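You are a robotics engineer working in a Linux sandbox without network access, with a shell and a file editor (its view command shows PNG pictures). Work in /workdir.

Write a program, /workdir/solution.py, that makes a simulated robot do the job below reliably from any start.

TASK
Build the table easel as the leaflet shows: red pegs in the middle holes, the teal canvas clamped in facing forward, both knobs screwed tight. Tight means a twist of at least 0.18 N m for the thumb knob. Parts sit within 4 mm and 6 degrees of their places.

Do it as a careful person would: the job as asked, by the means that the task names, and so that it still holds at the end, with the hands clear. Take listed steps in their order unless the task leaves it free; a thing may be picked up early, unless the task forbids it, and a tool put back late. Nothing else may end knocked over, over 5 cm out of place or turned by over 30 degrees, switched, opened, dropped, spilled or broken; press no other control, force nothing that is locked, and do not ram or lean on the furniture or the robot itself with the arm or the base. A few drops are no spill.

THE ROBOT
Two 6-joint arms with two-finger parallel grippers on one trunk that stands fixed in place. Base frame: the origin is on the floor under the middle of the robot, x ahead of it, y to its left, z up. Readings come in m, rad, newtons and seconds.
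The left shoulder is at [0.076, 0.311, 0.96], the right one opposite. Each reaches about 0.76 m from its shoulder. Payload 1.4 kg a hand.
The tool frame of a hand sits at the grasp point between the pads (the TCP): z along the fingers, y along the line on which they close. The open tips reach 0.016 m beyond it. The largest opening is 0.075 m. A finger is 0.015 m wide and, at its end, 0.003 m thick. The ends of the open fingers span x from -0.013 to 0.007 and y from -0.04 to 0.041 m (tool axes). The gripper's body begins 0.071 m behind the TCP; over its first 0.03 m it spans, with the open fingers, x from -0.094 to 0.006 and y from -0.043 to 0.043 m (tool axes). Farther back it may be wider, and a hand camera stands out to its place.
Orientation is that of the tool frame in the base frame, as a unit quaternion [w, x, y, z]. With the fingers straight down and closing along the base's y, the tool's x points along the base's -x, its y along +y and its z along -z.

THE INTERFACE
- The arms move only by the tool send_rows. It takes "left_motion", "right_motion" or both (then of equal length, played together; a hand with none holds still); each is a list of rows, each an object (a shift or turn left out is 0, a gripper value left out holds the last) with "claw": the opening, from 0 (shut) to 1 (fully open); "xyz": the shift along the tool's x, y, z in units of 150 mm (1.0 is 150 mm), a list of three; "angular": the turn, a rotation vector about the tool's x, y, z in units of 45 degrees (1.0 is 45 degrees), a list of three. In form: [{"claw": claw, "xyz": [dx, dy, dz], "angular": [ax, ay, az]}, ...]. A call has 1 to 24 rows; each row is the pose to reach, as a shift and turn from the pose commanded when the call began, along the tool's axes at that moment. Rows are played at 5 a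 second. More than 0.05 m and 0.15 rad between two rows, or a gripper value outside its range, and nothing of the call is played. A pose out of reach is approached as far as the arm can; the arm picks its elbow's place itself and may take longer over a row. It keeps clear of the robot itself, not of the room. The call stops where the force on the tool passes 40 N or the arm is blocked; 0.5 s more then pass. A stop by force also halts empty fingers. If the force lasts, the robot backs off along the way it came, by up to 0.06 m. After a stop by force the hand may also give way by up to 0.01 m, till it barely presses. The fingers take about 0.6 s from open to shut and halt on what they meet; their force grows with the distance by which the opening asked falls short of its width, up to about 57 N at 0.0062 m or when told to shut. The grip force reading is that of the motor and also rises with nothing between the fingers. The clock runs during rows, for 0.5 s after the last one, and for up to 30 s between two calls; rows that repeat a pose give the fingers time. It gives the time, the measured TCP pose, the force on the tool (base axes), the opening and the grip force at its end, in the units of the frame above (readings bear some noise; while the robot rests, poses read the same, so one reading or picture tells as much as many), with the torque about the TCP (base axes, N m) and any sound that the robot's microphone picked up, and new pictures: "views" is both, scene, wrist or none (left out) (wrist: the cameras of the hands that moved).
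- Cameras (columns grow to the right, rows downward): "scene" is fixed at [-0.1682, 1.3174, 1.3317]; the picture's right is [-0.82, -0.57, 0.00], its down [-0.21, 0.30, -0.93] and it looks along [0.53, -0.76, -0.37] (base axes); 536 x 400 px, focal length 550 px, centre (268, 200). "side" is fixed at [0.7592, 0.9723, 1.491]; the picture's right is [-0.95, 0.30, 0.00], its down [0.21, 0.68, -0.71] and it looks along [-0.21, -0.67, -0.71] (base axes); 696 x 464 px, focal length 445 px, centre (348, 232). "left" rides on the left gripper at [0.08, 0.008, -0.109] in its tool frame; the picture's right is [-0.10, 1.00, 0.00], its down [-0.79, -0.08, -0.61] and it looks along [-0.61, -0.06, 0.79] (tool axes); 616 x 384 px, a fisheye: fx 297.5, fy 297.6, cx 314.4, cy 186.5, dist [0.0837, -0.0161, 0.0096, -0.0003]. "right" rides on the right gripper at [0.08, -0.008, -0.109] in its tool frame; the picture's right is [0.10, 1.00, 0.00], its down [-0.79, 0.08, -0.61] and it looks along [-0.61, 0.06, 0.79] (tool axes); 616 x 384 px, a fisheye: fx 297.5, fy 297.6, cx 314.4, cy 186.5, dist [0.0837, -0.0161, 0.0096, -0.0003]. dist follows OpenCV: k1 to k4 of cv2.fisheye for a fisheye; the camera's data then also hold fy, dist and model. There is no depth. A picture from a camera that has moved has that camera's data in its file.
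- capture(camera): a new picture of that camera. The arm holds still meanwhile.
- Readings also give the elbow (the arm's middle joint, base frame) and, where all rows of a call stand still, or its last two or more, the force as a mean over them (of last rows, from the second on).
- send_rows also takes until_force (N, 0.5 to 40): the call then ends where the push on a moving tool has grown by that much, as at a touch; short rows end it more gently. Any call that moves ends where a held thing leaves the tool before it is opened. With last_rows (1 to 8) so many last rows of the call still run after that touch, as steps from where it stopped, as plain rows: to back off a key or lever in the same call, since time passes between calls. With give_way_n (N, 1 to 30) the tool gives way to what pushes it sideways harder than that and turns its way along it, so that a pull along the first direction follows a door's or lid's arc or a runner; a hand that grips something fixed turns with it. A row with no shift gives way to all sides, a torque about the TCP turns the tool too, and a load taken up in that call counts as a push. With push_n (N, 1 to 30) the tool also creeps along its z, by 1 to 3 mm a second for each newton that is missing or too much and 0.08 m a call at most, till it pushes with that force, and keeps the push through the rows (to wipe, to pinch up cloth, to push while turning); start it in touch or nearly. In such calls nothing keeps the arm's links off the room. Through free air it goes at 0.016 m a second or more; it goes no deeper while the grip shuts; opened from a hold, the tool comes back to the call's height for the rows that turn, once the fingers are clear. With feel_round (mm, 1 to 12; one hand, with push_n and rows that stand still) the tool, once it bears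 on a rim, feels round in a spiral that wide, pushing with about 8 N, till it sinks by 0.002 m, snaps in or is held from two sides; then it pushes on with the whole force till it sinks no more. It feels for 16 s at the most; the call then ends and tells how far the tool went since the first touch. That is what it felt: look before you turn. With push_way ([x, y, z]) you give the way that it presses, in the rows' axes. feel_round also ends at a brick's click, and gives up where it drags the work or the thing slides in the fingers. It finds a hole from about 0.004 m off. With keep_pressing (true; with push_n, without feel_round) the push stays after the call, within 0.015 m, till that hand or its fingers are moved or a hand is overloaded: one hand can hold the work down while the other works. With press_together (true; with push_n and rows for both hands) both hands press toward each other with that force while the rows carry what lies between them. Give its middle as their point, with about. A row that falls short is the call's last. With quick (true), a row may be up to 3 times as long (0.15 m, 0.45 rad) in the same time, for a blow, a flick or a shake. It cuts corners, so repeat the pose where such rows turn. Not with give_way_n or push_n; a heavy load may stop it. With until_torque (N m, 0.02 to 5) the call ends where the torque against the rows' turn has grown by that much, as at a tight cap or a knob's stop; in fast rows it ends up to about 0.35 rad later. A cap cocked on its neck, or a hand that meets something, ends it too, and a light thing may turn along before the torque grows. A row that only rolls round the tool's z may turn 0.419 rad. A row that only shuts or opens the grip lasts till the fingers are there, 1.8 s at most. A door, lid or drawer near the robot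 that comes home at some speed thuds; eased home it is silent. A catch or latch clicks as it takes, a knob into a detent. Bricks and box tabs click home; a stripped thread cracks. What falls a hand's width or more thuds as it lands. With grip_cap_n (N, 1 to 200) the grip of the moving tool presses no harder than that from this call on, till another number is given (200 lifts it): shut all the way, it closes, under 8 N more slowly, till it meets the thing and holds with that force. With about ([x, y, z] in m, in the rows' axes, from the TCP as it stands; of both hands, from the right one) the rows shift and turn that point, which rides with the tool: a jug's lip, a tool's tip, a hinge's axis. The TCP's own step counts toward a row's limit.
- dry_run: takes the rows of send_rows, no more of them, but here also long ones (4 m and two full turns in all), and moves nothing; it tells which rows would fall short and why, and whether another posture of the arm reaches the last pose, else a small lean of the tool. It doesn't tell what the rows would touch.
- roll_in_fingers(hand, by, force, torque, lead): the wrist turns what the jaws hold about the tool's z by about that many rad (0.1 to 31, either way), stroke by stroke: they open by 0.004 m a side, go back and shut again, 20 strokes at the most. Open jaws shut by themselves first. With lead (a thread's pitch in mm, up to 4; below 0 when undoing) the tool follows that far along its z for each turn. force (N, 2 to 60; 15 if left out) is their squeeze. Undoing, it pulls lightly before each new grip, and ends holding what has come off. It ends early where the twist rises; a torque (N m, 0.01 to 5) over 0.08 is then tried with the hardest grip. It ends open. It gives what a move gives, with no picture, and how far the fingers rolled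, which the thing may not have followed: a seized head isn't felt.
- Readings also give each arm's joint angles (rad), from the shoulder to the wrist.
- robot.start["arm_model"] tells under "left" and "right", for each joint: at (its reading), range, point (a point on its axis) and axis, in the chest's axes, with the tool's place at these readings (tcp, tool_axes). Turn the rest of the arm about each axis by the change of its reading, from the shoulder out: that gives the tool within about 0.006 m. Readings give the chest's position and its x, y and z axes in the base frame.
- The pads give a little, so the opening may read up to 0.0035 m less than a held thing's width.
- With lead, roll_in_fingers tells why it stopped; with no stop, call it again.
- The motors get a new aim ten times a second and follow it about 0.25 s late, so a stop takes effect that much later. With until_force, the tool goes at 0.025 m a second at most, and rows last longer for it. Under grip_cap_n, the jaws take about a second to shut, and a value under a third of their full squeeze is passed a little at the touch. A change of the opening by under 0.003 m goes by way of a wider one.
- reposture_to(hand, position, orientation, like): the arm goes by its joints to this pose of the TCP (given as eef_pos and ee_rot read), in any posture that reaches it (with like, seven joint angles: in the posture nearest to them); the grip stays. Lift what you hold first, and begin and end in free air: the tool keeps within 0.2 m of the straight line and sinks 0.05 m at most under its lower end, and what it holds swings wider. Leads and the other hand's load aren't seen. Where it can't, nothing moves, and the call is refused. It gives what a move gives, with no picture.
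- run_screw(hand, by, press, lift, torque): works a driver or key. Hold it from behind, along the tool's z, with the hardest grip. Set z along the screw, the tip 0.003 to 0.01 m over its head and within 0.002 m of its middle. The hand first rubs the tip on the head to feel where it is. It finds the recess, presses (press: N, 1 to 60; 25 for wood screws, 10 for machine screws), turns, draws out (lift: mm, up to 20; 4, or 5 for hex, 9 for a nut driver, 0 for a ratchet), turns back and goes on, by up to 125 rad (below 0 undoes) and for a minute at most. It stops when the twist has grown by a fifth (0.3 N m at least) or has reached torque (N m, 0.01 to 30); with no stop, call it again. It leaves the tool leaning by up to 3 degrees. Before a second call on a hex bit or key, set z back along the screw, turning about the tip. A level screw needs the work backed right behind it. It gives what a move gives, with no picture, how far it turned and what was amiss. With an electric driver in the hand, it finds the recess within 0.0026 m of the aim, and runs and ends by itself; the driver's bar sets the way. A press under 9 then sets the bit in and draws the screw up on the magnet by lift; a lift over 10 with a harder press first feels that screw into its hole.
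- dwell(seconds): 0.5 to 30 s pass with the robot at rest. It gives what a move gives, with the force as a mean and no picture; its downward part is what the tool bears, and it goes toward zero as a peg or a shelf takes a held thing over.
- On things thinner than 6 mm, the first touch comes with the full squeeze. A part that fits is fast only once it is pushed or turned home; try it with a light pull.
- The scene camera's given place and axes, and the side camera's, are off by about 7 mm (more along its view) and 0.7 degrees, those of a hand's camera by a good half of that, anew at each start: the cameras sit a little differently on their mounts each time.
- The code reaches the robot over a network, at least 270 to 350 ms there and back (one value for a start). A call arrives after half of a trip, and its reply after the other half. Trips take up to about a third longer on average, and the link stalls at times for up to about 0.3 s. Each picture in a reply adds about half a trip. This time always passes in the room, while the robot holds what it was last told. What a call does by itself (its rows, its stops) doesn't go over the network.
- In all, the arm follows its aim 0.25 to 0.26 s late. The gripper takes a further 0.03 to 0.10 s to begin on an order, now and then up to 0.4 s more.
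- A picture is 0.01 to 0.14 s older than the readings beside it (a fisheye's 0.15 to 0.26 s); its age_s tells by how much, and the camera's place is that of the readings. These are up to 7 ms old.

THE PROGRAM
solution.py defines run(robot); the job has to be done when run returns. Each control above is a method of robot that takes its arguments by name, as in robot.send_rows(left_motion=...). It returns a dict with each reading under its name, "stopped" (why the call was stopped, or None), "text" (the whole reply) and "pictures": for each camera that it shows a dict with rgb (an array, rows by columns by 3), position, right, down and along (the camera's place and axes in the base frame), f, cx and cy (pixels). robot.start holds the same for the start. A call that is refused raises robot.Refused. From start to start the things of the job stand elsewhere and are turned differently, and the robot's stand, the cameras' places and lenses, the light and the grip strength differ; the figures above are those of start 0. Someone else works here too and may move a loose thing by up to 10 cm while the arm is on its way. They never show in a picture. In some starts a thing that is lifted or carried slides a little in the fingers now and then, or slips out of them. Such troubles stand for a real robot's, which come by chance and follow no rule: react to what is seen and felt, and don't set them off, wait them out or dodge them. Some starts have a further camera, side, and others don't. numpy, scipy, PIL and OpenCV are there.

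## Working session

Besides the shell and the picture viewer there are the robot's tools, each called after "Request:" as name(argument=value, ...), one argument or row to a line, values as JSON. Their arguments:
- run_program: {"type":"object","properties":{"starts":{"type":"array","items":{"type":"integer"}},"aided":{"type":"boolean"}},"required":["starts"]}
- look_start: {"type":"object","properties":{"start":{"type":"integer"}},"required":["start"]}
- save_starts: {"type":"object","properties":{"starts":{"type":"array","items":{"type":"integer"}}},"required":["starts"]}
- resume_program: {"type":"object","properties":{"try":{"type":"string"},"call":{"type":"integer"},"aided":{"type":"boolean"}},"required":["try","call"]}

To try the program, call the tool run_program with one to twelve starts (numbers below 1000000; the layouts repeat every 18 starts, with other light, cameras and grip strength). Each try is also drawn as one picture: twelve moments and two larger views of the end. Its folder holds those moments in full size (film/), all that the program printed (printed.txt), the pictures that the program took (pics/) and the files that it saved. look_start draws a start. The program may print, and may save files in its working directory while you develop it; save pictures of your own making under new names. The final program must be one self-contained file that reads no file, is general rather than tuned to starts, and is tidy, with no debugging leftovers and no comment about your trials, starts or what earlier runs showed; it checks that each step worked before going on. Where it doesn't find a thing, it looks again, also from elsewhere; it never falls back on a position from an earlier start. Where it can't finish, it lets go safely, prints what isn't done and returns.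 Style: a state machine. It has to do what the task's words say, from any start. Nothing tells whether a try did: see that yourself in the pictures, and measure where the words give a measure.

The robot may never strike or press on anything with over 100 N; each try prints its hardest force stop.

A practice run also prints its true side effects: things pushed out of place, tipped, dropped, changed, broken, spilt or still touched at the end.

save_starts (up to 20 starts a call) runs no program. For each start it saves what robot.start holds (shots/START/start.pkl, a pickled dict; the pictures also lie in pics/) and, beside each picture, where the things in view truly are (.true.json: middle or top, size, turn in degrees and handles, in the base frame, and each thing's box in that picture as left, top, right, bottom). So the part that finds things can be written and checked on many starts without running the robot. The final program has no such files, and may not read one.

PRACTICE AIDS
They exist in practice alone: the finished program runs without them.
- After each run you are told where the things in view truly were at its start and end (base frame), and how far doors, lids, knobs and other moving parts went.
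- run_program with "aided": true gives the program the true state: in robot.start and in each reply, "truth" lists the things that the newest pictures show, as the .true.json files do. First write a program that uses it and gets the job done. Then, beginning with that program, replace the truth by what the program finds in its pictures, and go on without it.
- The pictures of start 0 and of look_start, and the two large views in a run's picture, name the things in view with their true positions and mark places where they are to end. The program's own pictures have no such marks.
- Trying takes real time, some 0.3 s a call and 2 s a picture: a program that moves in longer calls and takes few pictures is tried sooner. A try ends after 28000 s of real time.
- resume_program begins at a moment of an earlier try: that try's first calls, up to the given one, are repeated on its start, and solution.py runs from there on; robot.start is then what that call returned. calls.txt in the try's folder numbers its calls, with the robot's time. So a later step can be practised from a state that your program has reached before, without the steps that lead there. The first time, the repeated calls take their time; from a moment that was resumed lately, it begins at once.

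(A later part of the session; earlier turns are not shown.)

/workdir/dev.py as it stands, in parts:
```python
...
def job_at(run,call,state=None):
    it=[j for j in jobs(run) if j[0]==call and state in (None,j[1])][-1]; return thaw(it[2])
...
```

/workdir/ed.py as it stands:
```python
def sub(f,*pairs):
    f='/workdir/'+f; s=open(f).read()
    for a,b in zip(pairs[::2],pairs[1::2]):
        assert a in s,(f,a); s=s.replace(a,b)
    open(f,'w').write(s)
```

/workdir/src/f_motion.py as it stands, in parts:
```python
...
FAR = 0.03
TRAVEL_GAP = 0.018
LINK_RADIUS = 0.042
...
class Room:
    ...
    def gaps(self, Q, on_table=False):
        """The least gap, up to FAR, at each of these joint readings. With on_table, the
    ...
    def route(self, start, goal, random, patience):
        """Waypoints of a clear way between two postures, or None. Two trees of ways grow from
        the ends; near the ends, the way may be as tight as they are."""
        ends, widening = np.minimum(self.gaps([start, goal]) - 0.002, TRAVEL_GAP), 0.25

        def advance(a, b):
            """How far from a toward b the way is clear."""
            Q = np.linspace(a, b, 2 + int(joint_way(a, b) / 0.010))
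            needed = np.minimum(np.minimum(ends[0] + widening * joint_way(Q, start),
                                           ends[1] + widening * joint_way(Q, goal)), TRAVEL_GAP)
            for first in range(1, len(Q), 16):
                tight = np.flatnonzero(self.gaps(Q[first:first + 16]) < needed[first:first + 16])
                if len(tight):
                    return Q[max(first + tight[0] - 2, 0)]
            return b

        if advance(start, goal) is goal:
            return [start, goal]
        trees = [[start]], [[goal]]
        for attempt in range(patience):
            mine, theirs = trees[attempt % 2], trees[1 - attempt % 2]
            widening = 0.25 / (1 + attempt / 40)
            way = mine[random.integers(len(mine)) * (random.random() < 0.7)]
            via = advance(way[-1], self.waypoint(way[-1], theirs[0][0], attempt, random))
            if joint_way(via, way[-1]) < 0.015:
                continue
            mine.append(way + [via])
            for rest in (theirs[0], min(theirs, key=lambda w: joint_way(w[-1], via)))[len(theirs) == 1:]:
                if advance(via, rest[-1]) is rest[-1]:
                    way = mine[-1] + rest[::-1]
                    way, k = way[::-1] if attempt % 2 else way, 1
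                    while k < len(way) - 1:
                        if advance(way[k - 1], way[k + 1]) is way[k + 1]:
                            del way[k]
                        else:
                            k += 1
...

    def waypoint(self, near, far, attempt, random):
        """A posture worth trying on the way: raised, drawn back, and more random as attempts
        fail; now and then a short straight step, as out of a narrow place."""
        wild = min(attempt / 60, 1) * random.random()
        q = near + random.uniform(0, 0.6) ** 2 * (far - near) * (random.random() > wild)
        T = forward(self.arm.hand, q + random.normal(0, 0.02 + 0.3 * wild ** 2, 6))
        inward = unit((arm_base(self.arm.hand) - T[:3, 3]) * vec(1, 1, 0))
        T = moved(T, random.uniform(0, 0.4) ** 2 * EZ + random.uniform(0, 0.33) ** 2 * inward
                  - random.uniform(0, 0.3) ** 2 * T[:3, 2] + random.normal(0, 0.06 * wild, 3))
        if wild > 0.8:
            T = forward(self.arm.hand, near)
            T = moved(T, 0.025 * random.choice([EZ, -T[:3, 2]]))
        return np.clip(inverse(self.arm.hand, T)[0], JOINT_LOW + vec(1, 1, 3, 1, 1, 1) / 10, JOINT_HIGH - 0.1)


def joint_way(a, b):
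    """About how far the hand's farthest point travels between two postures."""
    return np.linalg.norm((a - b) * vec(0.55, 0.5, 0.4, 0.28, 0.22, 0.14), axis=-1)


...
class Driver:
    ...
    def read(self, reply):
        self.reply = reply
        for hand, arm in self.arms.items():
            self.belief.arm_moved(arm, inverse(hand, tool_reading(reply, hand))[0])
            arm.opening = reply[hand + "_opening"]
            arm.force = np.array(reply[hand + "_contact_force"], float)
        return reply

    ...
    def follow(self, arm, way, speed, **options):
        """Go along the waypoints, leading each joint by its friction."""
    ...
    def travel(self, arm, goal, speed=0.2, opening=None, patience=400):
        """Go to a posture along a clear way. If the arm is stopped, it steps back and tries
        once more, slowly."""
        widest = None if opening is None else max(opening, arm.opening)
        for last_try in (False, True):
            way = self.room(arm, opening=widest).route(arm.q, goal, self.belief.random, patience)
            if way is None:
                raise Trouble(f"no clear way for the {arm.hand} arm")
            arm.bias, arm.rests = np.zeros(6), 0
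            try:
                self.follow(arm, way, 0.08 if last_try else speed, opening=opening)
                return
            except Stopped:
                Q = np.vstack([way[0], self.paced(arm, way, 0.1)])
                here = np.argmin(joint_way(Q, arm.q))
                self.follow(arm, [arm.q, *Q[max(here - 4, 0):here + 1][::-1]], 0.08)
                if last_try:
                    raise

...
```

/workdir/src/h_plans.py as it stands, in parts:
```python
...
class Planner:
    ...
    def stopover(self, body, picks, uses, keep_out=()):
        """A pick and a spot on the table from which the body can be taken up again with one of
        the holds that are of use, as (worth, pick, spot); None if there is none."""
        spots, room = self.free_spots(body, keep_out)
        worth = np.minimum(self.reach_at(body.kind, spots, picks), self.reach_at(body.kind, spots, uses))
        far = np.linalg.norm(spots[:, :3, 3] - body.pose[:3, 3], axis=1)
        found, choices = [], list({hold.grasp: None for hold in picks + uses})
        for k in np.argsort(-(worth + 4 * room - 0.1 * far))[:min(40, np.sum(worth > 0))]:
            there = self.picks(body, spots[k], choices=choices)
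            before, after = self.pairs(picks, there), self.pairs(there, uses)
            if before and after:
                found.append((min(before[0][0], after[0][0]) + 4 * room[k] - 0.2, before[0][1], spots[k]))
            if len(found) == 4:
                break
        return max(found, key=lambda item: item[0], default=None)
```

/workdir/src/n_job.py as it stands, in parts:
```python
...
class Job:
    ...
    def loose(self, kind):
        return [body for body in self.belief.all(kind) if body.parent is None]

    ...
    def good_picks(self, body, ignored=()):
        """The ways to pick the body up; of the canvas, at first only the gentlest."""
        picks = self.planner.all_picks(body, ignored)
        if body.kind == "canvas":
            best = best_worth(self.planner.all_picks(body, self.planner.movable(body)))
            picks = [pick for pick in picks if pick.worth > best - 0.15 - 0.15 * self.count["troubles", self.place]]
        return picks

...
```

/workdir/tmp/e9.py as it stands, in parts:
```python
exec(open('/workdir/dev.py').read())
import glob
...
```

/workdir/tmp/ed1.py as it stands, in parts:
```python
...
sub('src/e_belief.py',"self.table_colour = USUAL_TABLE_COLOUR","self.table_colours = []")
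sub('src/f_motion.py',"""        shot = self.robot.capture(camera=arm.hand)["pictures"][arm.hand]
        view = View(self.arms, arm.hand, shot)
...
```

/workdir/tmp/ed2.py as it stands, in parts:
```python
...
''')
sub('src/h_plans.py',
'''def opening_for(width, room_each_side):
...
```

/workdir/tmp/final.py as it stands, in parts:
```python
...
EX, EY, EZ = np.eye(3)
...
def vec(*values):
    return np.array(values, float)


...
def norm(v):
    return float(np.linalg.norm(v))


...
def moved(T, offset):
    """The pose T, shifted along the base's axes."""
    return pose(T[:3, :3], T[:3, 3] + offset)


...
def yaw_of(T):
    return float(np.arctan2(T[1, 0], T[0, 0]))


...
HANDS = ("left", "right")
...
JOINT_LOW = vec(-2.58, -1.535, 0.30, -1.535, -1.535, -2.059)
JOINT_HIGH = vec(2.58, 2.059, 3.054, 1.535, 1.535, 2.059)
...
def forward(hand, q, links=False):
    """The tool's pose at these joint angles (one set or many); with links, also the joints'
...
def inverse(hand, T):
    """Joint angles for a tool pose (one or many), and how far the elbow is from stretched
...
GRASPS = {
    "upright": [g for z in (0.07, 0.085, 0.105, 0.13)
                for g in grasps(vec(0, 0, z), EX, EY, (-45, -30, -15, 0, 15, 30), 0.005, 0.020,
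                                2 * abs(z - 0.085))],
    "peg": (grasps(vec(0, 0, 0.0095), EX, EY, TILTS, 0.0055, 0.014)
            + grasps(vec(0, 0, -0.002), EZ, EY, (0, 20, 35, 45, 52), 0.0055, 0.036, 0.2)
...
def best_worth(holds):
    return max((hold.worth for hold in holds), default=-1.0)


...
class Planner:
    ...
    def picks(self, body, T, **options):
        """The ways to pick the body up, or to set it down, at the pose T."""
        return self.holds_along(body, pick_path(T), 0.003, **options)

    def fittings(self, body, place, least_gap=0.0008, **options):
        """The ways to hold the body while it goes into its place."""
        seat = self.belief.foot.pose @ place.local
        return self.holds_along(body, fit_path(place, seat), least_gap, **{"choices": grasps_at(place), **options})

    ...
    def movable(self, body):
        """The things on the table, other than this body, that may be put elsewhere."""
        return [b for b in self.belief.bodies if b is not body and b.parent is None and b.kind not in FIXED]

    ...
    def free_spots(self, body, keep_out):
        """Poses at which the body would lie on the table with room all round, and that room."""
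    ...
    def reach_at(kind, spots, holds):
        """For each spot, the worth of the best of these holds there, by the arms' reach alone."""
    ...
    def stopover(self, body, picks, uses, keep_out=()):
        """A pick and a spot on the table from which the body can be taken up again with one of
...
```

```bash
cd /workdir && export OMP_NUM_THREADS=1 OPENBLAS_NUM_THREADS=1 && cat > tmp/e10.py <<'EOF'
exec(open('/workdir/dev.py').read())
import builtins
print=builtins.print
J=job_at('025_start143',841,'FETCH')
P=J.planner; B=J.belief
for b in B.bodies:
    if b.parent is None: print(b.kind,b.middle*1e3,np.degrees(yaw_of(b.pose)))
cup=J.loose('cup')[0]
def show(h): return [(x.arm.hand[0],GRASPS['cup'].index(x.grasp),round(x.worth,2),round(x.gap*1e3,1)) for x in h[:10]]
print('picks',show(J.good_picks(cup)))
print('picks lenient',show(J.good_picks(cup,P.movable(cup))))
uses=P.fittings(cup,J.place); print('uses',show(uses), set((u.arm.hand,GRASPS['cup'].index(u.grasp)) for u in uses))
print(P.stopover(cup,J.good_picks(cup),uses))
spots,room=P.free_spots(cup,()); print(len(spots))
a,b=P.reach_at('cup',spots,J.good_picks(cup)),P.reach_at('cup',spots,uses); w=np.minimum(a,b)
print((a>0).sum(),(b>0).sum(),(w>0).sum())
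for k in np.argsort(-(w+4*room))[:45]:
    there=P.picks(cup,spots[k]); print(spots[k][:2,3]*1e3,'%.2f %.3f'%(w[k],room[k]),[round(best_worth([h for h in there if h.arm.hand==x]),2) for x in HANDS])
print(J.count)
EOF
PYTHONPATH=$PYTHONPATH:/workdir python3 tmp/e10.py 2>&1 | cut -c1-400; cat src/i_stand.py
```

```text
foot [ 370.3  -13.3  769.5] -86.6226370406275
leaflet [ 691.4  468.1  874.5] -89.57710596523239
canvas block [ 555.3  -30.9  752.3] -91.37695470242214
peg block [ 504.8 -225.9  752.9] 90.30131114141608
cup [ 679.2    6.0  753.6] 5.310437862014343e-06
picks [('l', 9, np.float64(0.83), np.float64(7.1))]
picks lenient [('l', 9, np.float64(0.83), np.float64(7.1))]
uses [('r', 7, np.float64(0.93), np.float64(5.9)), ('r', 9, np.float64(0.93), np.float64(6.0)), ('r', 9, np.float64(0.87), np.float64(4.8)), ('r', 7, np.float64(0.81), np.float64(4.9)), ('r', 7, np.float64(0.8), np.float64(4.2)), ('r', 9, np.float64(0.8), np.float64(4.3)), ('r', 4, np.float64(0.79), np.float64(5.1)), ('r', 8, np.float64(0.79), np.float64(4.9)), ('r', 6, np.float64(0.78), np.float6
None
1487
1209 1379 1122
[ 677.6    3.3] 0.83 0.050 [np.float64(0.84), -1.0]
[ 555.6  152.6] 0.83 0.050 [np.float64(0.99), -1.0]
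[ 401.6  277.2] 0.83 0.050 [np.float64(1.0), np.float64(0.93)]
[ 393.0  259.8] 0.83 0.050 [np.float64(1.0), np.float64(0.97)]
[ 284.5  330.9] 0.83 0.050 [np.float64(1.0), np.float64(0.95)]
[ 293.1  251.5] 0.83 0.050 [np.float64(1.0), np.float64(0.98)]
[ 418.9  189.1] 0.83 0.050 [np.float64(1.0), np.float64(0.91)]
[ 558.4  139.7] 0.83 0.050 [np.float64(0.99), -1.0]
[ 343.4 -209.9] 0.83 0.050 [np.float64(0.95), np.float64(1.0)]
[ 684.5    2.1] 0.83 0.050 [np.float64(0.71), -1.0]
[ 678.7   -8.2] 0.83 0.050 [np.float64(0.73), -1.0]
[ 676.7   14.0] 0.83 0.050 [np.float64(0.92), -1.0]
[ 670.9    4.7] 0.83 0.050 [np.float64(0.9), -1.0]
[ 685.0   -2.7] 0.83 0.050 [np.float64(0.52), -1.0]
[ 684.4   -2.6] 0.83 0.050 [np.float64(0.62), -1.0]
[ 685.3   -1.3] 0.83 0.050 [-1.0, -1.0]
[ 682.3   10.9] 0.83 0.050 [np.float64(0.88), -1.0]
[ 679.5  -11.8] 0.83 0.050 [-1.0, -1.0]
[ 678.3   -6.7] 0.83 0.050 [np.float64(0.79), -1.0]
[ 667.7    2.2] 0.83 0.050 [np.float64(0.91), -1.0]
[ 675.0    9.0] 0.83 0.050 [np.float64(0.92), -1.0]
[ 677.5   18.2] 0.83 0.050 [np.float64(0.9), -1.0]
[ 669.6   22.4] 0.83 0.050 [np.float64(0.94), -1.0]
[ 676.5    1.4] 0.83 0.050 [np.float64(0.87), -1.0]
[ 670.5   -4.7] 0.83 0.050 [np.float64(0.81), -1.0]
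[ 666.3    9.2] 0.83 0.050 [np.float64(0.94), -1.0]
[ 344.3  304.1] 0.83 0.050 [np.float64(1.0), np.float64(0.96)]
[ 681.4   10.1] 0.83 0.050 [np.float64(0.87), -1.0]
[ 667.8   -8.8] 0.83 0.050 [np.float64(0.88), -1.0]
[ 668.6   -3.5] 0.83 0.050 [np.float64(0.76), -1.0]
[ 683.1   -5.9] 0.83 0.050 [np.float64(0.43), -1.0]
[ 668.5    1.4] 0.83 0.050 [np.float64(0.83), -1.0]
[ 679.1   -0.7] 0.83 0.050 [np.float64(0.79), -1.0]
[ 679.8   -0.1] 0.83 0.050 [np.float64(0.78), -1.0]
[ 677.5   -7.9] 0.83 0.050 [np.float64(0.64), -1.0]
[ 679.8    0.9] 0.83 0.050 [np.float64(0.79), -1.0]
[ 680.8    8.9] 0.83 0.050 [np.float64(0.85), -1.0]
[ 681.6    4.0] 0.83 0.050 [np.float64(0.86), -1.0]
[ 504.4  189.4] 0.83 0.050 [np.float64(1.0), -1.0]
[ 683.7   -7.3] 0.83 0.050 [np.float64(0.67), -1.0]
[ 378.4 -287.7] 0.83 0.050 [np.float64(0.92), np.float64(1.0)]
[ 671.1    0.9] 0.83 0.050 [np.float64(0.86), -1.0]
[ 337.1 -201.8] 0.83 0.050 [np.float64(0.78), np.float64(0.99)]
[ 396.8  298.9] 0.83 0.050 [np.float64(1.0), np.float64(0.89)]
[ 663.3   -9.6] 0.83 0.050 [np.float64(0.9), np.float64(0.58)]
Counter({('steps', <__main__.Place object at 0x7fee3295ecb0>): 21, ('steps', <__main__.Place object at 0x7fee328d8c50>): 13, ('steps', <__main__.Place object at 0x7fee328d8e90>): 10, ('steps', <__main__.Place object at 0x7fee32a42b30>): 9, ('steps', <__main__.Place object at 0x7fee3294dbf0>): 9, ('steps', <__main__.Place object at 0x7fee3291c680>): 9, ('steps', <__main__.Place object at 0x7fee32a6
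from h_plans import *

# ---------------------------------------------------------------- where the easel should stand

STAND_STEP, STAND_TURN = 0.015, rad(10)
RADII, YAWS = np.arange(0.24, 0.80, 0.02), np.arange(37) * STAND_TURN


def stands_before(arm):
    """Poses of the foot straight ahead of the arm, at each of the radii and yaws."""
    x, y, _ = arm_base(arm.hand)
    return np.array([flat(x + r, y, TABLE_Z, yaw) for r in RADII for yaw in YAWS])


def stand_index(arm, x, y, yaw):
    """Where among those radii and yaws a stand lies, as the arm sees it."""
    dx, dy = x - arm_base(arm.hand)[0], y - arm_base(arm.hand)[1]
    return [(np.hypot(dx, dy) - RADII[0]) / 0.02, (yaw - np.arctan2(dy, dx)) % (2 * np.pi) / STAND_TURN]


class Reach:
    """How well each arm reaches a place of the easel with its tools, wherever the easel stands.
    An arm's zone is the room that has to stay free for picking the part up."""

    def __init__(self, tools, zones):
        self.zones = zones
        self.tables = {arm: np.maximum(fitting_worth(arm, its, stands_before(arm)), -0.2).reshape(len(RADII), -1)
                       for arm, its in tools.items() if its}

    def at(self, stands):
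        worth = np.full(stands.x.shape, -0.2)
        for arm, table in self.tables.items():
            index = stand_index(arm, stands.x, stands.y, stands.yaw)
            blocked = stands.touching(self.zones[arm]) if self.zones.get(arm) else 0
            worth = np.maximum(worth, ndimage.map_coordinates(table, index, order=1, cval=-0.2) - 0.5 * blocked)
        return worth.ravel()


def hold_room(arm, easel, feet, tools):
    """For each pose of the foot and each of these tools on it, the room that is left to the arm:
    in its joints, and between its links and the easel, which is given as (shape, pose on the foot)."""
    Q, spare = arm.solve(feet[:, None] @ tools)
    room = np.clip(0.2 * (spare - 0.07), -FAR, FAR)
    near = room > -FAR
    T = feet[np.nonzero(near)[0]]
    balls = (link_balls(*arm.links(Q[near])[1:]) - T[:, None, :3, 3]) @ T[:, :3, :3]
    for shape, local in easel:
        gaps = shape.gap(apply(inv(local), balls), 2 * LINK_RADIUS).min(1) - LINK_RADIUS
        room[near] = np.minimum(room[near], gaps - 0.011)
    return room


def easel_parts(belief, foot):
    return [(b.shape, inv(foot.pose) @ b.pose) for b in belief.bodies if b is foot or b.parent is foot]


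class Stands:
    """A lattice of poses of the easel on the table, with the cheapest way to slide it to each."""

    def __init__(self, planner, foot):
        belief, (x, y), yaw = planner.belief, foot.pose[:2, 3], yaw_of(foot.pose)
        axes = [at + STAND_STEP * np.arange(min(round((low - at) / STAND_STEP), 0),
                                            max(round((high - at) / STAND_STEP), 0) + 1)
                for at, low, high in ((x, 0.30, 0.62), (y, -0.1, 0.55))]
        self.x, self.y, self.yaw = np.meshgrid(*axes, yaw + np.arange(36) * STAND_TURN, indexing="ij")
        self.start = np.argmin(np.hypot(self.x - x, self.y - y) + np.abs(self.yaw - yaw))
        self.easel = easel_parts(belief, foot)
        points = np.vstack([apply(local, shape.probes) for shape, local in self.easel])
        self.points, self.tall = thinned(points[:, :2]), thinned(points[points[:, 2] > 0.04, :2])
        self.others = [b for b in belief.bodies if b is not foot and b.parent is None]
        fixed, loose = (self.clearance(placed_as(b for b in self.others if (b.kind in FIXED) == which),
                                       self.x, self.y, self.yaw) for which in (True, False))
        ends = self.placed(oblong(0.226, 0.205, 0)[:, :2], self.x, self.y, self.yaw)
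        self.overhang = belief.table.depth(np.stack([*ends, np.full(ends[0].shape, TABLE_Z)], -1)).max(-1)
        self.room = np.minimum(fixed, loose)
        toll = (1 + 6 * np.clip(1 - self.room / 0.025, 0, 1) ** 2 + 40 * (loose < 0.005)
                + 60 * np.maximum(self.overhang, 0))
        allowed = ((fixed > min(0.008, fixed.flat[self.start] - 0.003))
                   & (self.overhang < max(0.04, self.overhang.flat[self.start] + 0.005)))
        holds = self.holds(belief.arms.values(), planner.picks(foot, foot.pose, ignored=planner.movable(foot)))
        toll += 3 / (1 + holds.sum(-1)) + 4 * (1 - holds.max(-1))
        self.cost, self.before = dijkstra(self.graph(toll, allowed, holds > 0),
                                          indices=self.start, return_predecessors=True)

    @staticmethod
    def placed(points, x, y, yaw):
        cos, sin = np.cos(yaw)[..., None], np.sin(yaw)[..., None]
        return (x[..., None] + cos * points[:, 0] - sin * points[:, 1],
                y[..., None] + sin * points[:, 0] + cos * points[:, 1])

    def clearance(self, placed, x, y, yaw, tall=False):
        grid, points = clearance_map(placed), self.tall if tall else self.points
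        return np.array([clearance_at(grid, *self.placed(points, *row)).min(-1) for row in zip(x, y, yaw)])

    def touching(self, placed):
        """At which stands the easel comes near these placed shapes."""
        return np.minimum(*(self.clearance([(shape, T) for shape, T in placed if (lowest(shape, T[None]) > 0.045) == tall],
                                           self.x, self.y, self.yaw, tall) for tall in (False, True))) < 0.012

    def hand_is_free(self, grasps):
        """For each stand and each of these grasps, whether the hand is clear of what may not be moved."""
        hand = np.vstack([shape.probes for shape in (jaws(50), PALM, CAMERA)])
        free = np.ones(self.x.shape + (len(grasps),), bool)
        for body in (b for b in self.others if b.kind in FIXED):
            grid, top = clearance_map(placed_as([body])), apply(body.pose, body.shape.corners)[:, 2].max() - TABLE_Z
            near = clearance_at(grid, self.x, self.y) < 0.3
            for k, grasp in enumerate(grasps):
                points = apply(grasp.T, hand)
                points = thinned(points[points[:, 2] < top + 0.012, :2], 0.025)
                gaps = clearance_at(grid, *self.placed(points, self.x[near], self.y[near], self.yaw[near]))
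                free[near, k] &= gaps.min(-1, initial=FAR) > 0.018
        return free

    def holds(self, arms, picks):
        """For each stand, how easy, from 0 to 1, each of the holds on the foot is there. Where the
        easel stands now, these picks are to be had."""
        standing = shift(0, 0, TABLE_Z)
        easel = [(shape, standing @ local) for shape, local in self.easel]
        grasps = [g for g in GRASPS["foot"] if hand_gaps(
            np.array(pick_path(standing)) @ g.T, opening_for(g.width, 0.007), easel, True).min() > 0.003]
        free, holds = self.hand_is_free(grasps), []
        for arm in arms:
            tables = hold_room(arm, self.easel, stands_before(arm), np.array([g.T for g in grasps]))
            index = stand_index(arm, self.x, self.y, self.yaw)
            for k, grasp in enumerate(grasps):
                room = ndimage.map_coordinates(tables[:, k].reshape(len(RADII), -1), index, order=1, cval=-FAR)
                holds.append(np.clip((room - 0.003) / 0.012, 0, 1) * free[..., k])
                holds[-1].flat[self.start] = any(pick.arm is arm and pick.grasp is grasp for pick in picks)
        return np.stack(holds, -1)

    def graph(self, toll, allowed, holds):
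        index = np.arange(toll.size).reshape(toll.shape)
        holds = np.packbits(holds, -1).reshape(toll.size, -1)
        edges = []
        for step in itertools.product((-1, 0, 1), repeat=3):
            a, b = index.ravel(), np.roll(index, step, (0, 1, 2)).ravel()
            length = np.hypot(np.hypot(self.x.flat[a] - self.x.flat[b], self.y.flat[a] - self.y.flat[b]),
                              0.12 * STAND_TURN * step[2])
            use = allowed.flat[a] & allowed.flat[b] & (length < 0.05) & (a != b) & (holds[a] & holds[b]).any(1)
            edges.append((a[use], b[use], (length * (toll.flat[a] + toll.flat[b]) / 2)[use]))
        a, b, cost = map(np.concatenate, zip(*edges))
        return sparse.csr_matrix((cost, (a, b)), (toll.size,) * 2)

    def ways(self, reaches, shunned, keep_out):
        """The ways to stands that suit the first of the places to come; first those that suit
        the longest run of them. Stands near the shunned poses or the placed shapes are left out."""
        x, y, yaw = self.x.ravel(), self.y.ravel(), self.yaw.ravel()
        worth = np.array([reach.at(self) for reach in reaches])
        run = np.cumprod(np.clip(worth / 0.55, 0, 1), axis=0)
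        merit = (3 * run[0] + 0.6 * (run * worth).sum(0) - 0.5 * self.cost - 1.2 * np.abs(y - 0.15)
                 - 50 * np.maximum(self.overhang.ravel() + 0.005, 0)
                 - 40 * np.maximum(0.02 - self.room.ravel(), 0))
        merit[(worth[0] < 0.3) | (self.overhang.ravel() > 0.02)] = -np.inf
        merit[self.touching(keep_out).ravel()] = -np.inf
        while True:
            for T in shunned:
                merit[(np.hypot(x - T[0, 3], y - T[1, 3]) < 0.035) & (np.abs(wrap(yaw - yaw_of(T))) < 0.3)] = -np.inf
            nodes = [int(np.argmax(merit))]
            if not np.isfinite(merit[nodes[0]]):
                return
            while nodes[0] != self.start:
                nodes.insert(0, self.before[nodes[0]])
            way = np.column_stack([x[nodes], y[nodes], np.unwrap(yaw[nodes])])
            way[1:-1] = (way[:-2] + 2 * way[1:-1] + way[2:]) / 4
            way = [flat(a, b, TABLE_Z, c) for a, b, c in way]
            shunned = way[-1:]
            yield way

    def in_the_way(self, way):
        """The loose parts that the easel would run into."""
        x, y, yaw = np.array([[(T[0, 3], T[1, 3], yaw_of(T))] for T in way[1:] + way[-1:]]).transpose(2, 0, 1)
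        return [body for body in self.others
                if body.kind not in FIXED and self.clearance(placed_as([body]), x, y, yaw).min() < 0.004]


def sliding_hold(planner, foot, path, ignored=()):
    """The hold on the foot that takes it farthest along the path, and how many poses that is;
    None if there is none."""
    rest = planner.belief.placed([foot, *ignored])
    easel, path, found = easel_parts(planner.belief, foot), np.array(path), []
    for hold in planner.picks(foot, path[0], ignored=ignored):
        gaps = Room(hold.arm, hold.opening(0.007), rest).gaps(hold.arm.solve(path @ hold.T)[0], True)
        room = hold_room(hold.arm, easel, path, hold.T[None])[:, 0]
        count = int(np.cumprod(((room > 0) & (gaps > 0.008))[1:]).sum()) + 1
        if count > 1:
            comfort = hold.worth + min(80 * room[1:count].min(), 0.8)
            found.append((count * (1 + (count == len(path))) + 4 * comfort, hold, count))
    return max(found, key=lambda item: item[0])[1:] if found else None


def can_slide(planner, foot, way):
    """Whether hold after hold takes the foot all the way, once loose parts are moved aside."""
    while len(way) > 1:
        found = sliding_hold(planner, foot, way, planner.movable(foot))
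        if not found:
            return False
        way = way[found[1] - 1:]
    return True
```

```bash
cd /workdir && export OMP_NUM_THREADS=1 OPENBLAS_NUM_THREADS=1 && python3 - <<'EOF'
from ed import sub
sub('src/h_plans.py',
'''        for k in np.argsort(-(worth + 4 * room - 0.1 * far))[:min(40, np.sum(worth > 0))]:
            there = self.picks(body, spots[k], choices=choices)
''','''        merit = np.where(worth > 0, worth + 4 * room - 0.1 * far, -np.inf)
        for _ in range(min(40, np.sum(worth > 0))):
            k = np.argmax(merit)
            there, merit[k] = self.picks(body, spots[k], choices=choices), -np.inf
''',
'''before[0][1], spots[k]))
            if len(found) == 4:''','''before[0][1], spots[k]))
            else:
                merit -= 0.05 * (np.linalg.norm(spots[:, :3, 3] - spots[k, :3, 3], axis=1) < 0.04)
            if len(found) == 4:''')
EOF
PYTHONPATH=$PYTHONPATH:/workdir python3 tmp/e10.py 2>&1 | sed -n 9,13p | cut -c1-300; cat tmp/e6.py; cat dry.py | head -120
```

```text
(np.float64(0.738186570110728), <__main__.Hold object at 0x7f26782b7800>, array([[  -0.9,    0.3,    0.0,    0.5],
       [  -0.3,   -0.9,    0.0,    0.1],
       [   0.0,    0.0,    1.0,    0.7],
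       [   0.0,    0.0,    0.0,    1.0]]))
1487
__name__='x'
exec(open('/workdir/dry.py').read())
J=back('4_F1'); B=J.belief; H=J.hands
_r=Room.route
def route(self,start,goal,random,patience):
    arm=self.arm
    if arm.hand=='right': return _r(self,start,goal,random,patience)
    print('start',np.degrees(start),arm.tool(start)[:3,3]*1e3,arm.tool(start)[:3,2]); print('goal',np.degrees(goal),arm.tool(goal)[:3,3]*1e3,arm.tool(goal)[:3,2],arm.tool(goal)[:3,0], self.opening)
    for a,b in ((start,parked(arm)),(parked(arm),goal)):
        w=_r(self,a,b,random,patience); print(None if w is None else len(w))
    for q in (start,goal):
      T=arm.tool(q)
      for d in (EX,-EX,EY,-EY,EZ,-T[:3,2]):
        Q,sp=arm.solve(np.array([moved(T,d*s) for s in np.linspace(0,0.1,11)])); print(d,self.gaps(Q)*1e3,sp.min())
    raise SystemExit
Room.route=route
go_on(J,lambda j,s:False)
# dry run of the whole job on true layouts, with a kinematic robot and perfect sight
exec(open('/workdir/sv.py').read().replace('exec(open("/workdir/dev.py").read())',open('/workdir/mock.py').read()))
exec(open('/workdir/exp/job.py').read())
import sys,types
Mock.mock=1
class OK: quality=1.0; lines=50
def look(self,arm,needed=None):
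    self.views[arm]=types.SimpleNamespace(q=arm.q)
    if needed: needed.missed=0
    return OK
give=lambda arm,Q,*a: 0*np.array(Q)
Hands.look=look
_close=Hands.close_on
def close_on(self,body,arm,tool,width,skew=0.0):
    self.robot.width=lambda h:width-0.001; _close(self,body,arm,tool,width,skew); self.robot.width=lambda h:0.0
Hands.close_on=close_on
_tk=Screwing.turn_knob
def turn_knob(self,depth,speed):
    a,_=_tk(self,depth,speed); return (0.1,True) if depth<0.0002 and self.body.parent is self.foot else (a,False)
Screwing.turn_knob=turn_knob
_adv=Screwing.advance
Screwing.advance=lambda self,goal,*a:_adv(self,max(goal,0.004),*a)
Pressing.look_over=lambda self:setattr(self.body,'missed',0)
def dry(s,until=None):
    global STOP
    st=pickle.load(open('/workdir/shots/0/start.pkl','rb')); R=Mock(st); R.width=lambda h:0.0; J=Job(R); B=J.belief; layout(s,B)
    J.count['surveyed']=1
    Job.survey=lambda s:State.CHOOSE
    for a in J.arms.values(): J.hands.park(a)
    def STOP(j,st):
        if st in (State.FETCH,State.TIDY) and not j.count['saved',j.place,st]:
            j.count['saved',j.place,st]=1; r=j.robot; j.robot=j.hands.robot=None
            open('/workdir/tmp/job%d_%s%d.pkl'%(s,st.name[0],j.places.index(j.place)),'wb').write(freeze((j,r.T,r.open))); j.robot=j.hands.robot=r
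        return until(j,st) if until else j.count['troubles',j.place]>4 or j.count['steps',j.place]>45
    try: J.run()
    except SystemExit: pass
    return J
def back(name):
    global STOP
    st=pickle.load(open('/workdir/shots/0/start.pkl','rb')); R=Mock(st); R.width=lambda h:0.0
    J,R.T,R.open=thaw(open('/workdir/tmp/job%s.pkl'%name,'rb').read()); J.robot=J.hands.robot=R; return J
def go_on(J,until,state=None):
    global STOP
    STOP=until; Job.survey=lambda s:state or State.CHOOSE
    try: J.run()
    except SystemExit: pass
np.set_printoptions(precision=1,suppress=True,linewidth=200,formatter={'float':lambda x:'%6.1f'%x})
def hs(H,n=6): return [(h.arm.hand[0],next((i for G in GRASPS.values() for i,g in enumerate(G) if g is h.grasp),-1),round(float(h.worth),2),round(float(h.gap)*1e3,1),round(np.degrees(h.skew))) for h in H[:n]]
if __name__=='__main__':
    np.set_printoptions(precision=1,suppress=True,linewidth=200,formatter={'float':lambda x:'%6.1f'%x})
    for s in map(int,sys.argv[1:]):
        _p=print; f=open('/workdir/tmp/dry%d.txt'%s,'w'); import builtins
        print=lambda *a,**k: builtins.print(*a,file=f,flush=True)
        t=_time.process_time(); J=dry(s); print=_p
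        L=open('/workdir/tmp/dry%d.txt'%s).read().splitlines()
        cnt=lambda w:sum(l.startswith(w) for l in L)
        print(s,'cpu %.0f robot %.0f'%(_time.process_time()-t,J.robot.t),'push',cnt('  push '),'slide',cnt('  slide'),'clear',cnt('  clear'),'take',cnt('  take'),'troubles',cnt('Trouble'),L[-1],flush=True)
```

```bash
cd /workdir && export OMP_NUM_THREADS=1 OPENBLAS_NUM_THREADS=1 && grep -v "^  *look\|^ adv\|^ in\|^lined\|^seen" tmp/dry4.txt | tail -40 | cut -c1-160; time PYTHONPATH=$PYTHONPATH:/workdir python3 tmp/e6.py 2>&1 | tail -18 | cut -c1-200
```

```text
== CHOOSE upright 1 call 42 t 121 cpu 9
== FETCH upright 1 call 42 t 121 cpu 9
  fetch upright 0.91 False
  take upright 1.03 left 19 skew 0 [ 228.1  470.5  747.0]
   route None 6.6 s [  12.2   13.3]
Trouble while trying to pick up the next part: no clear way for the left arm
   at travel:285 < go:118 < grip:175 < pick:207 < pick:285 < take:264 < fetch:314
== RECOVER upright 1 call 44 t 129 cpu 16
== CHOOSE upright 1 call 44 t 129 cpu 16
== FETCH upright 1 call 44 t 129 cpu 16
  fetch upright 0.91 False
  take upright 1.02 left 21 skew 0 [ 228.6  463.1  747.0]
   route None 8.5 s [  12.2   14.0]
Trouble while trying to pick up the next part: no clear way for the left arm
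   at travel:285 < go:118 < grip:175 < pick:207 < pick:285 < take:264 < fetch:314
== RECOVER upright 1 call 44 t 129 cpu 25
== CHOOSE upright 1 call 44 t 129 cpu 25
== FETCH upright 1 call 44 t 129 cpu 25
  fetch upright 0.91 False
  take upright 1.02 left 23 skew 0 [ 228.1  462.7  747.0]
   route None 8.4 s [  12.2   14.1]
Trouble while trying to pick up the next part: no clear way for the left arm
   at travel:285 < go:118 < grip:175 < pick:207 < pick:285 < take:264 < fetch:314
== RECOVER upright 1 call 44 t 129 cpu 34
== CHOOSE upright 1 call 44 t 129 cpu 34
== FETCH upright 1 call 44 t 129 cpu 34
  fetch upright 0.91 False
  take upright 1.04 left 7 skew 0 [ 227.4  465.3  747.0]
   route None 6.4 s [  12.2   14.0]
Trouble while trying to pick up the next part: no clear way for the left arm
   at travel:285 < go:118 < grip:175 < pick:207 < pick:285 < take:264 < fetch:314
== RECOVER upright 1 call 44 t 129 cpu 41
== CHOOSE upright 1 call 44 t 129 cpu 41
== FETCH upright 1 call 44 t 129 cpu 41
  fetch upright 0.91 False
  take upright 1.04 left 9 skew 0 [ 228.1  471.0  747.0]
   route None 7.0 s [  12.2   14.7]
Trouble while trying to pick up the next part: no clear way for the left arm
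   at travel:285 < go:118 < grip:175 < pick:207 < pick:285 < take:264 < fetch:314
== RECOVER upright 1 call 44 t 129 cpu 48
  take upright 1.03 left 19 skew 0 [ 228.1  470.5  747.0]
start [  13.3  -23.9  158.7   -2.8   -9.4   -8.5] [ 335.1  343.9  879.0] [   0.8    0.0   -0.7]
goal [  26.2   25.3  118.1   36.6   -0.0  -28.2] [ 309.5  445.7  797.4] [   0.0   -0.0   -1.0] [  -1.0    0.0   -0.0] 0.045
   route None 9.2 s [  12.2   30.0]
None
2
[   1.0    0.0    0.0] [  12.2   12.0    8.8    5.1   -2.6   -9.4  -16.3  -18.1  -18.9  -18.5  -18.8] 0.28391999076560426
[  -1.0   -0.0   -0.0] [  12.2    5.1   -4.9  -14.9  -24.9  -34.9  -44.2  -54.0  -63.9  -67.7  -72.2] 0.11975681412946626
[   0.0    1.0    0.0] [  12.2    5.2    5.1    5.0    5.3   12.8   15.2   15.4   15.5   15.6   17.7] 0.28391999076560426
[  -0.0   -1.0   -0.0] [  12.2    5.4    5.6    5.6    5.8   13.0   15.1   15.1   15.1   15.1   15.1] 0.2663417386526934
[   0.0    0.0    1.0] [  12.2   12.2   12.3   12.3   12.5   14.0   15.2   15.4   16.0   21.5   20.1] 0.28391999076560426
[  -0.8   -0.0    0.7] [  12.2    7.6    0.0   -7.5  -15.0  -22.1  -26.1  -26.5  -23.8  -17.2  -10.6] 0.2837947855702194
[   1.0    0.0    0.0] [  13.3   13.3   13.3   13.3   13.3   13.1   12.9   12.7   12.6   12.4   12.2] 0.6935728774981692
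[  -1.0   -0.0   -0.0] [  13.3   13.4   13.5   13.7   13.9   14.1   14.2   14.4   16.8   22.0   23.6] 0.614452166270111
[   0.0    1.0    0.0] [  13.3   21.6   28.0   28.0   28.0   28.0   28.0   30.0   29.2   28.0   28.0] 0.7868613515829075
[  -0.0   -1.0   -0.0] [  13.3    8.0    8.0    5.3   -4.2  -12.6  -15.8  -20.8  -20.7  -20.5  -20.3] 0.8528076284807002
[   0.0    0.0    1.0] [  13.3   18.0   28.0   30.0   30.0   30.0   30.0   30.0   30.0   30.0   30.0] 0.5173203951714853
[  -0.0    0.0    1.0] [  13.3   18.0   28.0   30.0   30.0   30.0   30.0   30.0   30.0   30.0   30.0] 0.5173203951714755
real	0m10.831s
user	0m10.740s
sys	0m0.037s
```

```bash
cd /workdir && export OMP_NUM_THREADS=1 OPENBLAS_NUM_THREADS=1 && python3 - <<'EOF'
from ed import sub
sub('src/f_motion.py',
'''        the ends; near the ends, the way may be as tight as they are."""
        ends, widening = np.minimum(self.gaps([start, goal]) - 0.002, TRAVEL_GAP), 0.25
''','''        the ends; near the ends, the way may be as tight as they are."""
        ends, widening, wanted = np.minimum(self.gaps([start, goal]) - 0.002, TRAVEL_GAP), 0.25, TRAVEL_GAP
''',
'''ends[1] + widening * joint_way(Q, goal)), TRAVEL_GAP)''','''ends[1] + widening * joint_way(Q, goal)), wanted)''',
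'''            widening = 0.25 / (1 + attempt / 40)
            way = mine[random.integers(len(mine)) * (random.random() < 0.7)]
            via = advance(way[-1], self.waypoint(way[-1], theirs[0][0], attempt, random))
            if joint_way(via, way[-1]) < 0.015:
                continue
            mine.append(way + [via])
''','''            widening, wanted = 0.25 / (1 + attempt / 40), np.interp(attempt, (100, 250), (TRAVEL_GAP, TIGHT_GAP))
            way = stem = mine[random.integers(len(mine)) * (random.random() < 0.7)]
            for q in self.waypoints(way[-1], theirs[0][0], attempt, random):
                via = advance(way[-1], q)
                way = way + [via] * int(joint_way(via, way[-1]) > 0.015)
                if via is not q:
                    break
            if len(way) == len(stem):
                continue
            mine.append(way)
            via = way[-1]
''',
'''    def waypoint(self, near, far, attempt, random):
        """A posture worth trying on the way: raised, drawn back, and more random as attempts
        fail; now and then a short straight step, as out of a narrow place."""
''','''    def waypoints(self, near, far, attempt, random):
        """Postures worth trying on the way: raised, drawn back, and more random as attempts
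        fail; now and then steps along a straight line, as out of a narrow place."""
''',
'''        if wild > 0.8:
            T = forward(self.arm.hand, near)
            T = moved(T, 0.025 * random.choice([EZ, -T[:3, 2]]))
        return np.clip(inverse(self.arm.hand, T)[0], JOINT_LOW + vec(1, 1, 3, 1, 1, 1) / 10, JOINT_HIGH - 0.1)
''','''        poses = [T]
        if wild > 0.8:
            T = forward(self.arm.hand, near)
            step = 0.025 * random.choice([EZ, -T[:3, 2]])
            poses = [moved(T, k * step) for k in range(1, random.integers(2, 9))]
        return np.clip(inverse(self.arm.hand, np.array(poses))[0], JOINT_LOW + vec(1, 1, 3, 1, 1, 1) / 10, JOINT_HIGH - 0.1)
''',
'TRAVEL_GAP = 0.018','TRAVEL_GAP, TIGHT_GAP = 0.018, 0.009',
'''            arm.bias, arm.rests = np.zeros(6), 0
            try:
                self.follow(arm, way, 0.08 if last_try else speed, opening=opening)
''','''            arm.bias, arm.rests = np.zeros(6), 0
            try:
                self.follow(arm, way, 0.08 if last_try or len(way) > 4 else speed, opening=opening)
''')
EOF
time PYTHONPATH=$PYTHONPATH:/workdir python3 tmp/e6.py 2>&1 | tail -18 | head -6| cut -c1-200; time (PYTHONPATH=$PYTHONPATH:/workdir python3 dry.py 4 & PYTHONPATH=$PYTHONPATH:/workdir python3 dry.py 17; wait)
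```

```text
  take upright 1.03 left 19 skew 0 [ 228.1  470.5  747.0]
start [  13.3  -23.9  158.7   -2.8   -9.4   -8.5] [ 335.1  343.9  879.0] [   0.8    0.0   -0.7]
goal [  26.2   25.3  118.1   36.6   -0.0  -28.2] [ 309.5  445.7  797.4] [   0.0   -0.0   -1.0] [  -1.0    0.0   -0.0] 0.045
   route 3 4.1 s [  12.2   30.0]
3
2
17 cpu 60 robot 1206 push 0 slide 5 clear 0 take 15 troubles 1 The easel is built.
4 cpu 78 robot 361 push 1 slide 0 clear 0 take 7 troubles 5 == RECOVER ledge 4 call 126 t 361 cpu 79
real	0m5.516s
user	0m5.482s
sys	0m0.032s

real	1m19.582s
user	2m17.296s
sys	0m2.755s
```

```bash
cd /workdir && grep -v "^  *look\|^ adv\|^ in\|^lined\|^seen\|grip miss\|opening\|misplace" tmp/dry4.txt | tail -75 | cut -c1-160; grep -B6 -A3 Trouble tmp/dry17.txt | cut -c1-160
```

```text
== FETCH ledge 4 call 126 t 361 cpu 37
  fetch ledge -1.00 False
== ARRANGE ledge 4 call 126 t 361 cpu 37
   way 10 [ 346.0  264.0] -159 0 []
   way 8 [ 361.0  309.0] -149 0 []
   way 10 [ 406.0  279.0] -169 0 []
   way 9 [ 391.0  339.0] -159 0 []
   way 8 [ 361.0  369.0] -149 0 []
   way 11 [ 361.0  264.0] -179 0 []
   way 10 [ 361.0  309.0] -169 0 []
   way 11 [ 391.0  264.0] -149 2 ['clamp']
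   way 13 [ 331.0  219.0] -169 0 ['clamp']
   way 13 [ 406.0  234.0] -179 0 ['clamp']
   way 9 [ 331.0  339.0] -159 0 []
   way 13 [ 376.0  219.0] -159 0 ['clamp']
Trouble while trying to slide the easel to where the hands can work on it: the easel cannot be slid to a better stand
   at best_way:428 < arrange:434
== RECOVER ledge 4 call 126 t 361 cpu 48
== CHOOSE ledge 4 call 126 t 361 cpu 48
== FETCH ledge 4 call 126 t 361 cpu 48
  fetch ledge -1.00 False
== ARRANGE ledge 4 call 126 t 361 cpu 48
   way 7 [ 361.0  309.0] -139 2 []
   way 10 [ 346.0  264.0] -159 0 []
   way 7 [ 361.0  354.0] -139 0 []
   way 9 [ 346.0  309.0] -159 0 []
   way 10 [ 406.0  279.0] -169 0 []
   way 11 [ 361.0  264.0] -139 0 ['clamp']
   way 9 [ 391.0  324.0] -159 0 []
   way 11 [ 361.0  264.0] -179 0 []
   way 9 [ 361.0  354.0] -159 0 []
   way 9 [ 346.0  399.0] -129 2 []
   way 9 [ 406.0  294.0] -139 2 ['clamp']
   way 13 [ 346.0  219.0] -159 0 ['clamp']
Trouble while trying to slide the easel to where the hands can work on it: the easel cannot be slid to a better stand
   at best_way:428 < arrange:434
== RECOVER ledge 4 call 126 t 361 cpu 58
== CHOOSE ledge 4 call 126 t 361 cpu 58
== FETCH ledge 4 call 126 t 361 cpu 58
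  fetch ledge -1.00 False
== ARRANGE ledge 4 call 126 t 361 cpu 58
   way 10 [ 346.0  264.0] -159 0 []
   way 8 [ 361.0  309.0] -149 0 []
   way 10 [ 406.0  279.0] -169 0 []
   way 9 [ 391.0  339.0] -159 0 []
   way 8 [ 361.0  369.0] -149 0 []
   way 11 [ 361.0  264.0] -179 0 []
   way 10 [ 361.0  309.0] -169 0 []
   way 11 [ 391.0  264.0] -149 2 ['clamp']
   way 13 [ 331.0  219.0] -169 0 ['clamp']
   way 13 [ 406.0  234.0] -179 0 ['clamp']
   way 9 [ 331.0  339.0] -159 0 []
   way 13 [ 376.0  219.0] -159 0 ['clamp']
Trouble while trying to slide the easel to where the hands can work on it: the easel cannot be slid to a better stand
   at best_way:428 < arrange:434
== RECOVER ledge 4 call 126 t 361 cpu 68
== CHOOSE ledge 4 call 126 t 361 cpu 68
== FETCH ledge 4 call 126 t 361 cpu 68
  fetch ledge -1.00 False
== ARRANGE ledge 4 call 126 t 361 cpu 68
   way 7 [ 361.0  309.0] -139 2 []
   way 10 [ 346.0  264.0] -159 0 []
   way 7 [ 361.0  354.0] -139 0 []
   way 9 [ 346.0  309.0] -159 0 []
   way 10 [ 406.0  279.0] -169 0 []
   way 11 [ 361.0  264.0] -139 0 ['clamp']
   way 9 [ 391.0  324.0] -159 0 []
   way 11 [ 361.0  264.0] -179 0 []
   way 9 [ 361.0  354.0] -159 0 []
   way 9 [ 346.0  399.0] -129 2 []
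   way 9 [ 406.0  294.0] -139 2 ['clamp']
   way 13 [ 346.0  219.0] -159 0 ['clamp']
Trouble while trying to slide the easel to where the hands can work on it: the easel cannot be slid to a better stand
   at best_way:428 < arrange:434
== RECOVER ledge 4 call 126 t 361 cpu 79
  slid [   1.1   -4.1   -4.5   -1.0   -0.4    0.1] [  -2.4   11.9   -9.1   -3.6    7.0    4.9]
  slid [  -1.7    1.6   -1.1   -0.1    0.1    0.3] [  -0.7    3.6   -2.7   -1.1    2.1    1.5]
  easel at [  -1.6    1.6    0.0    0.0    0.0    0.3]
== CHOOSE ledge 4 call 107 t 296 cpu 20
== FETCH ledge 4 call 107 t 296 cpu 20
  fetch ledge 0.90 True
Trouble while trying to pick up the next part: no hand can bring the ledge to its place
   at unblock:348 < fetch:327
== RECOVER ledge 4 call 107 t 296 cpu 20
== CHOOSE ledge 4 call 107 t 296 cpu 20
```

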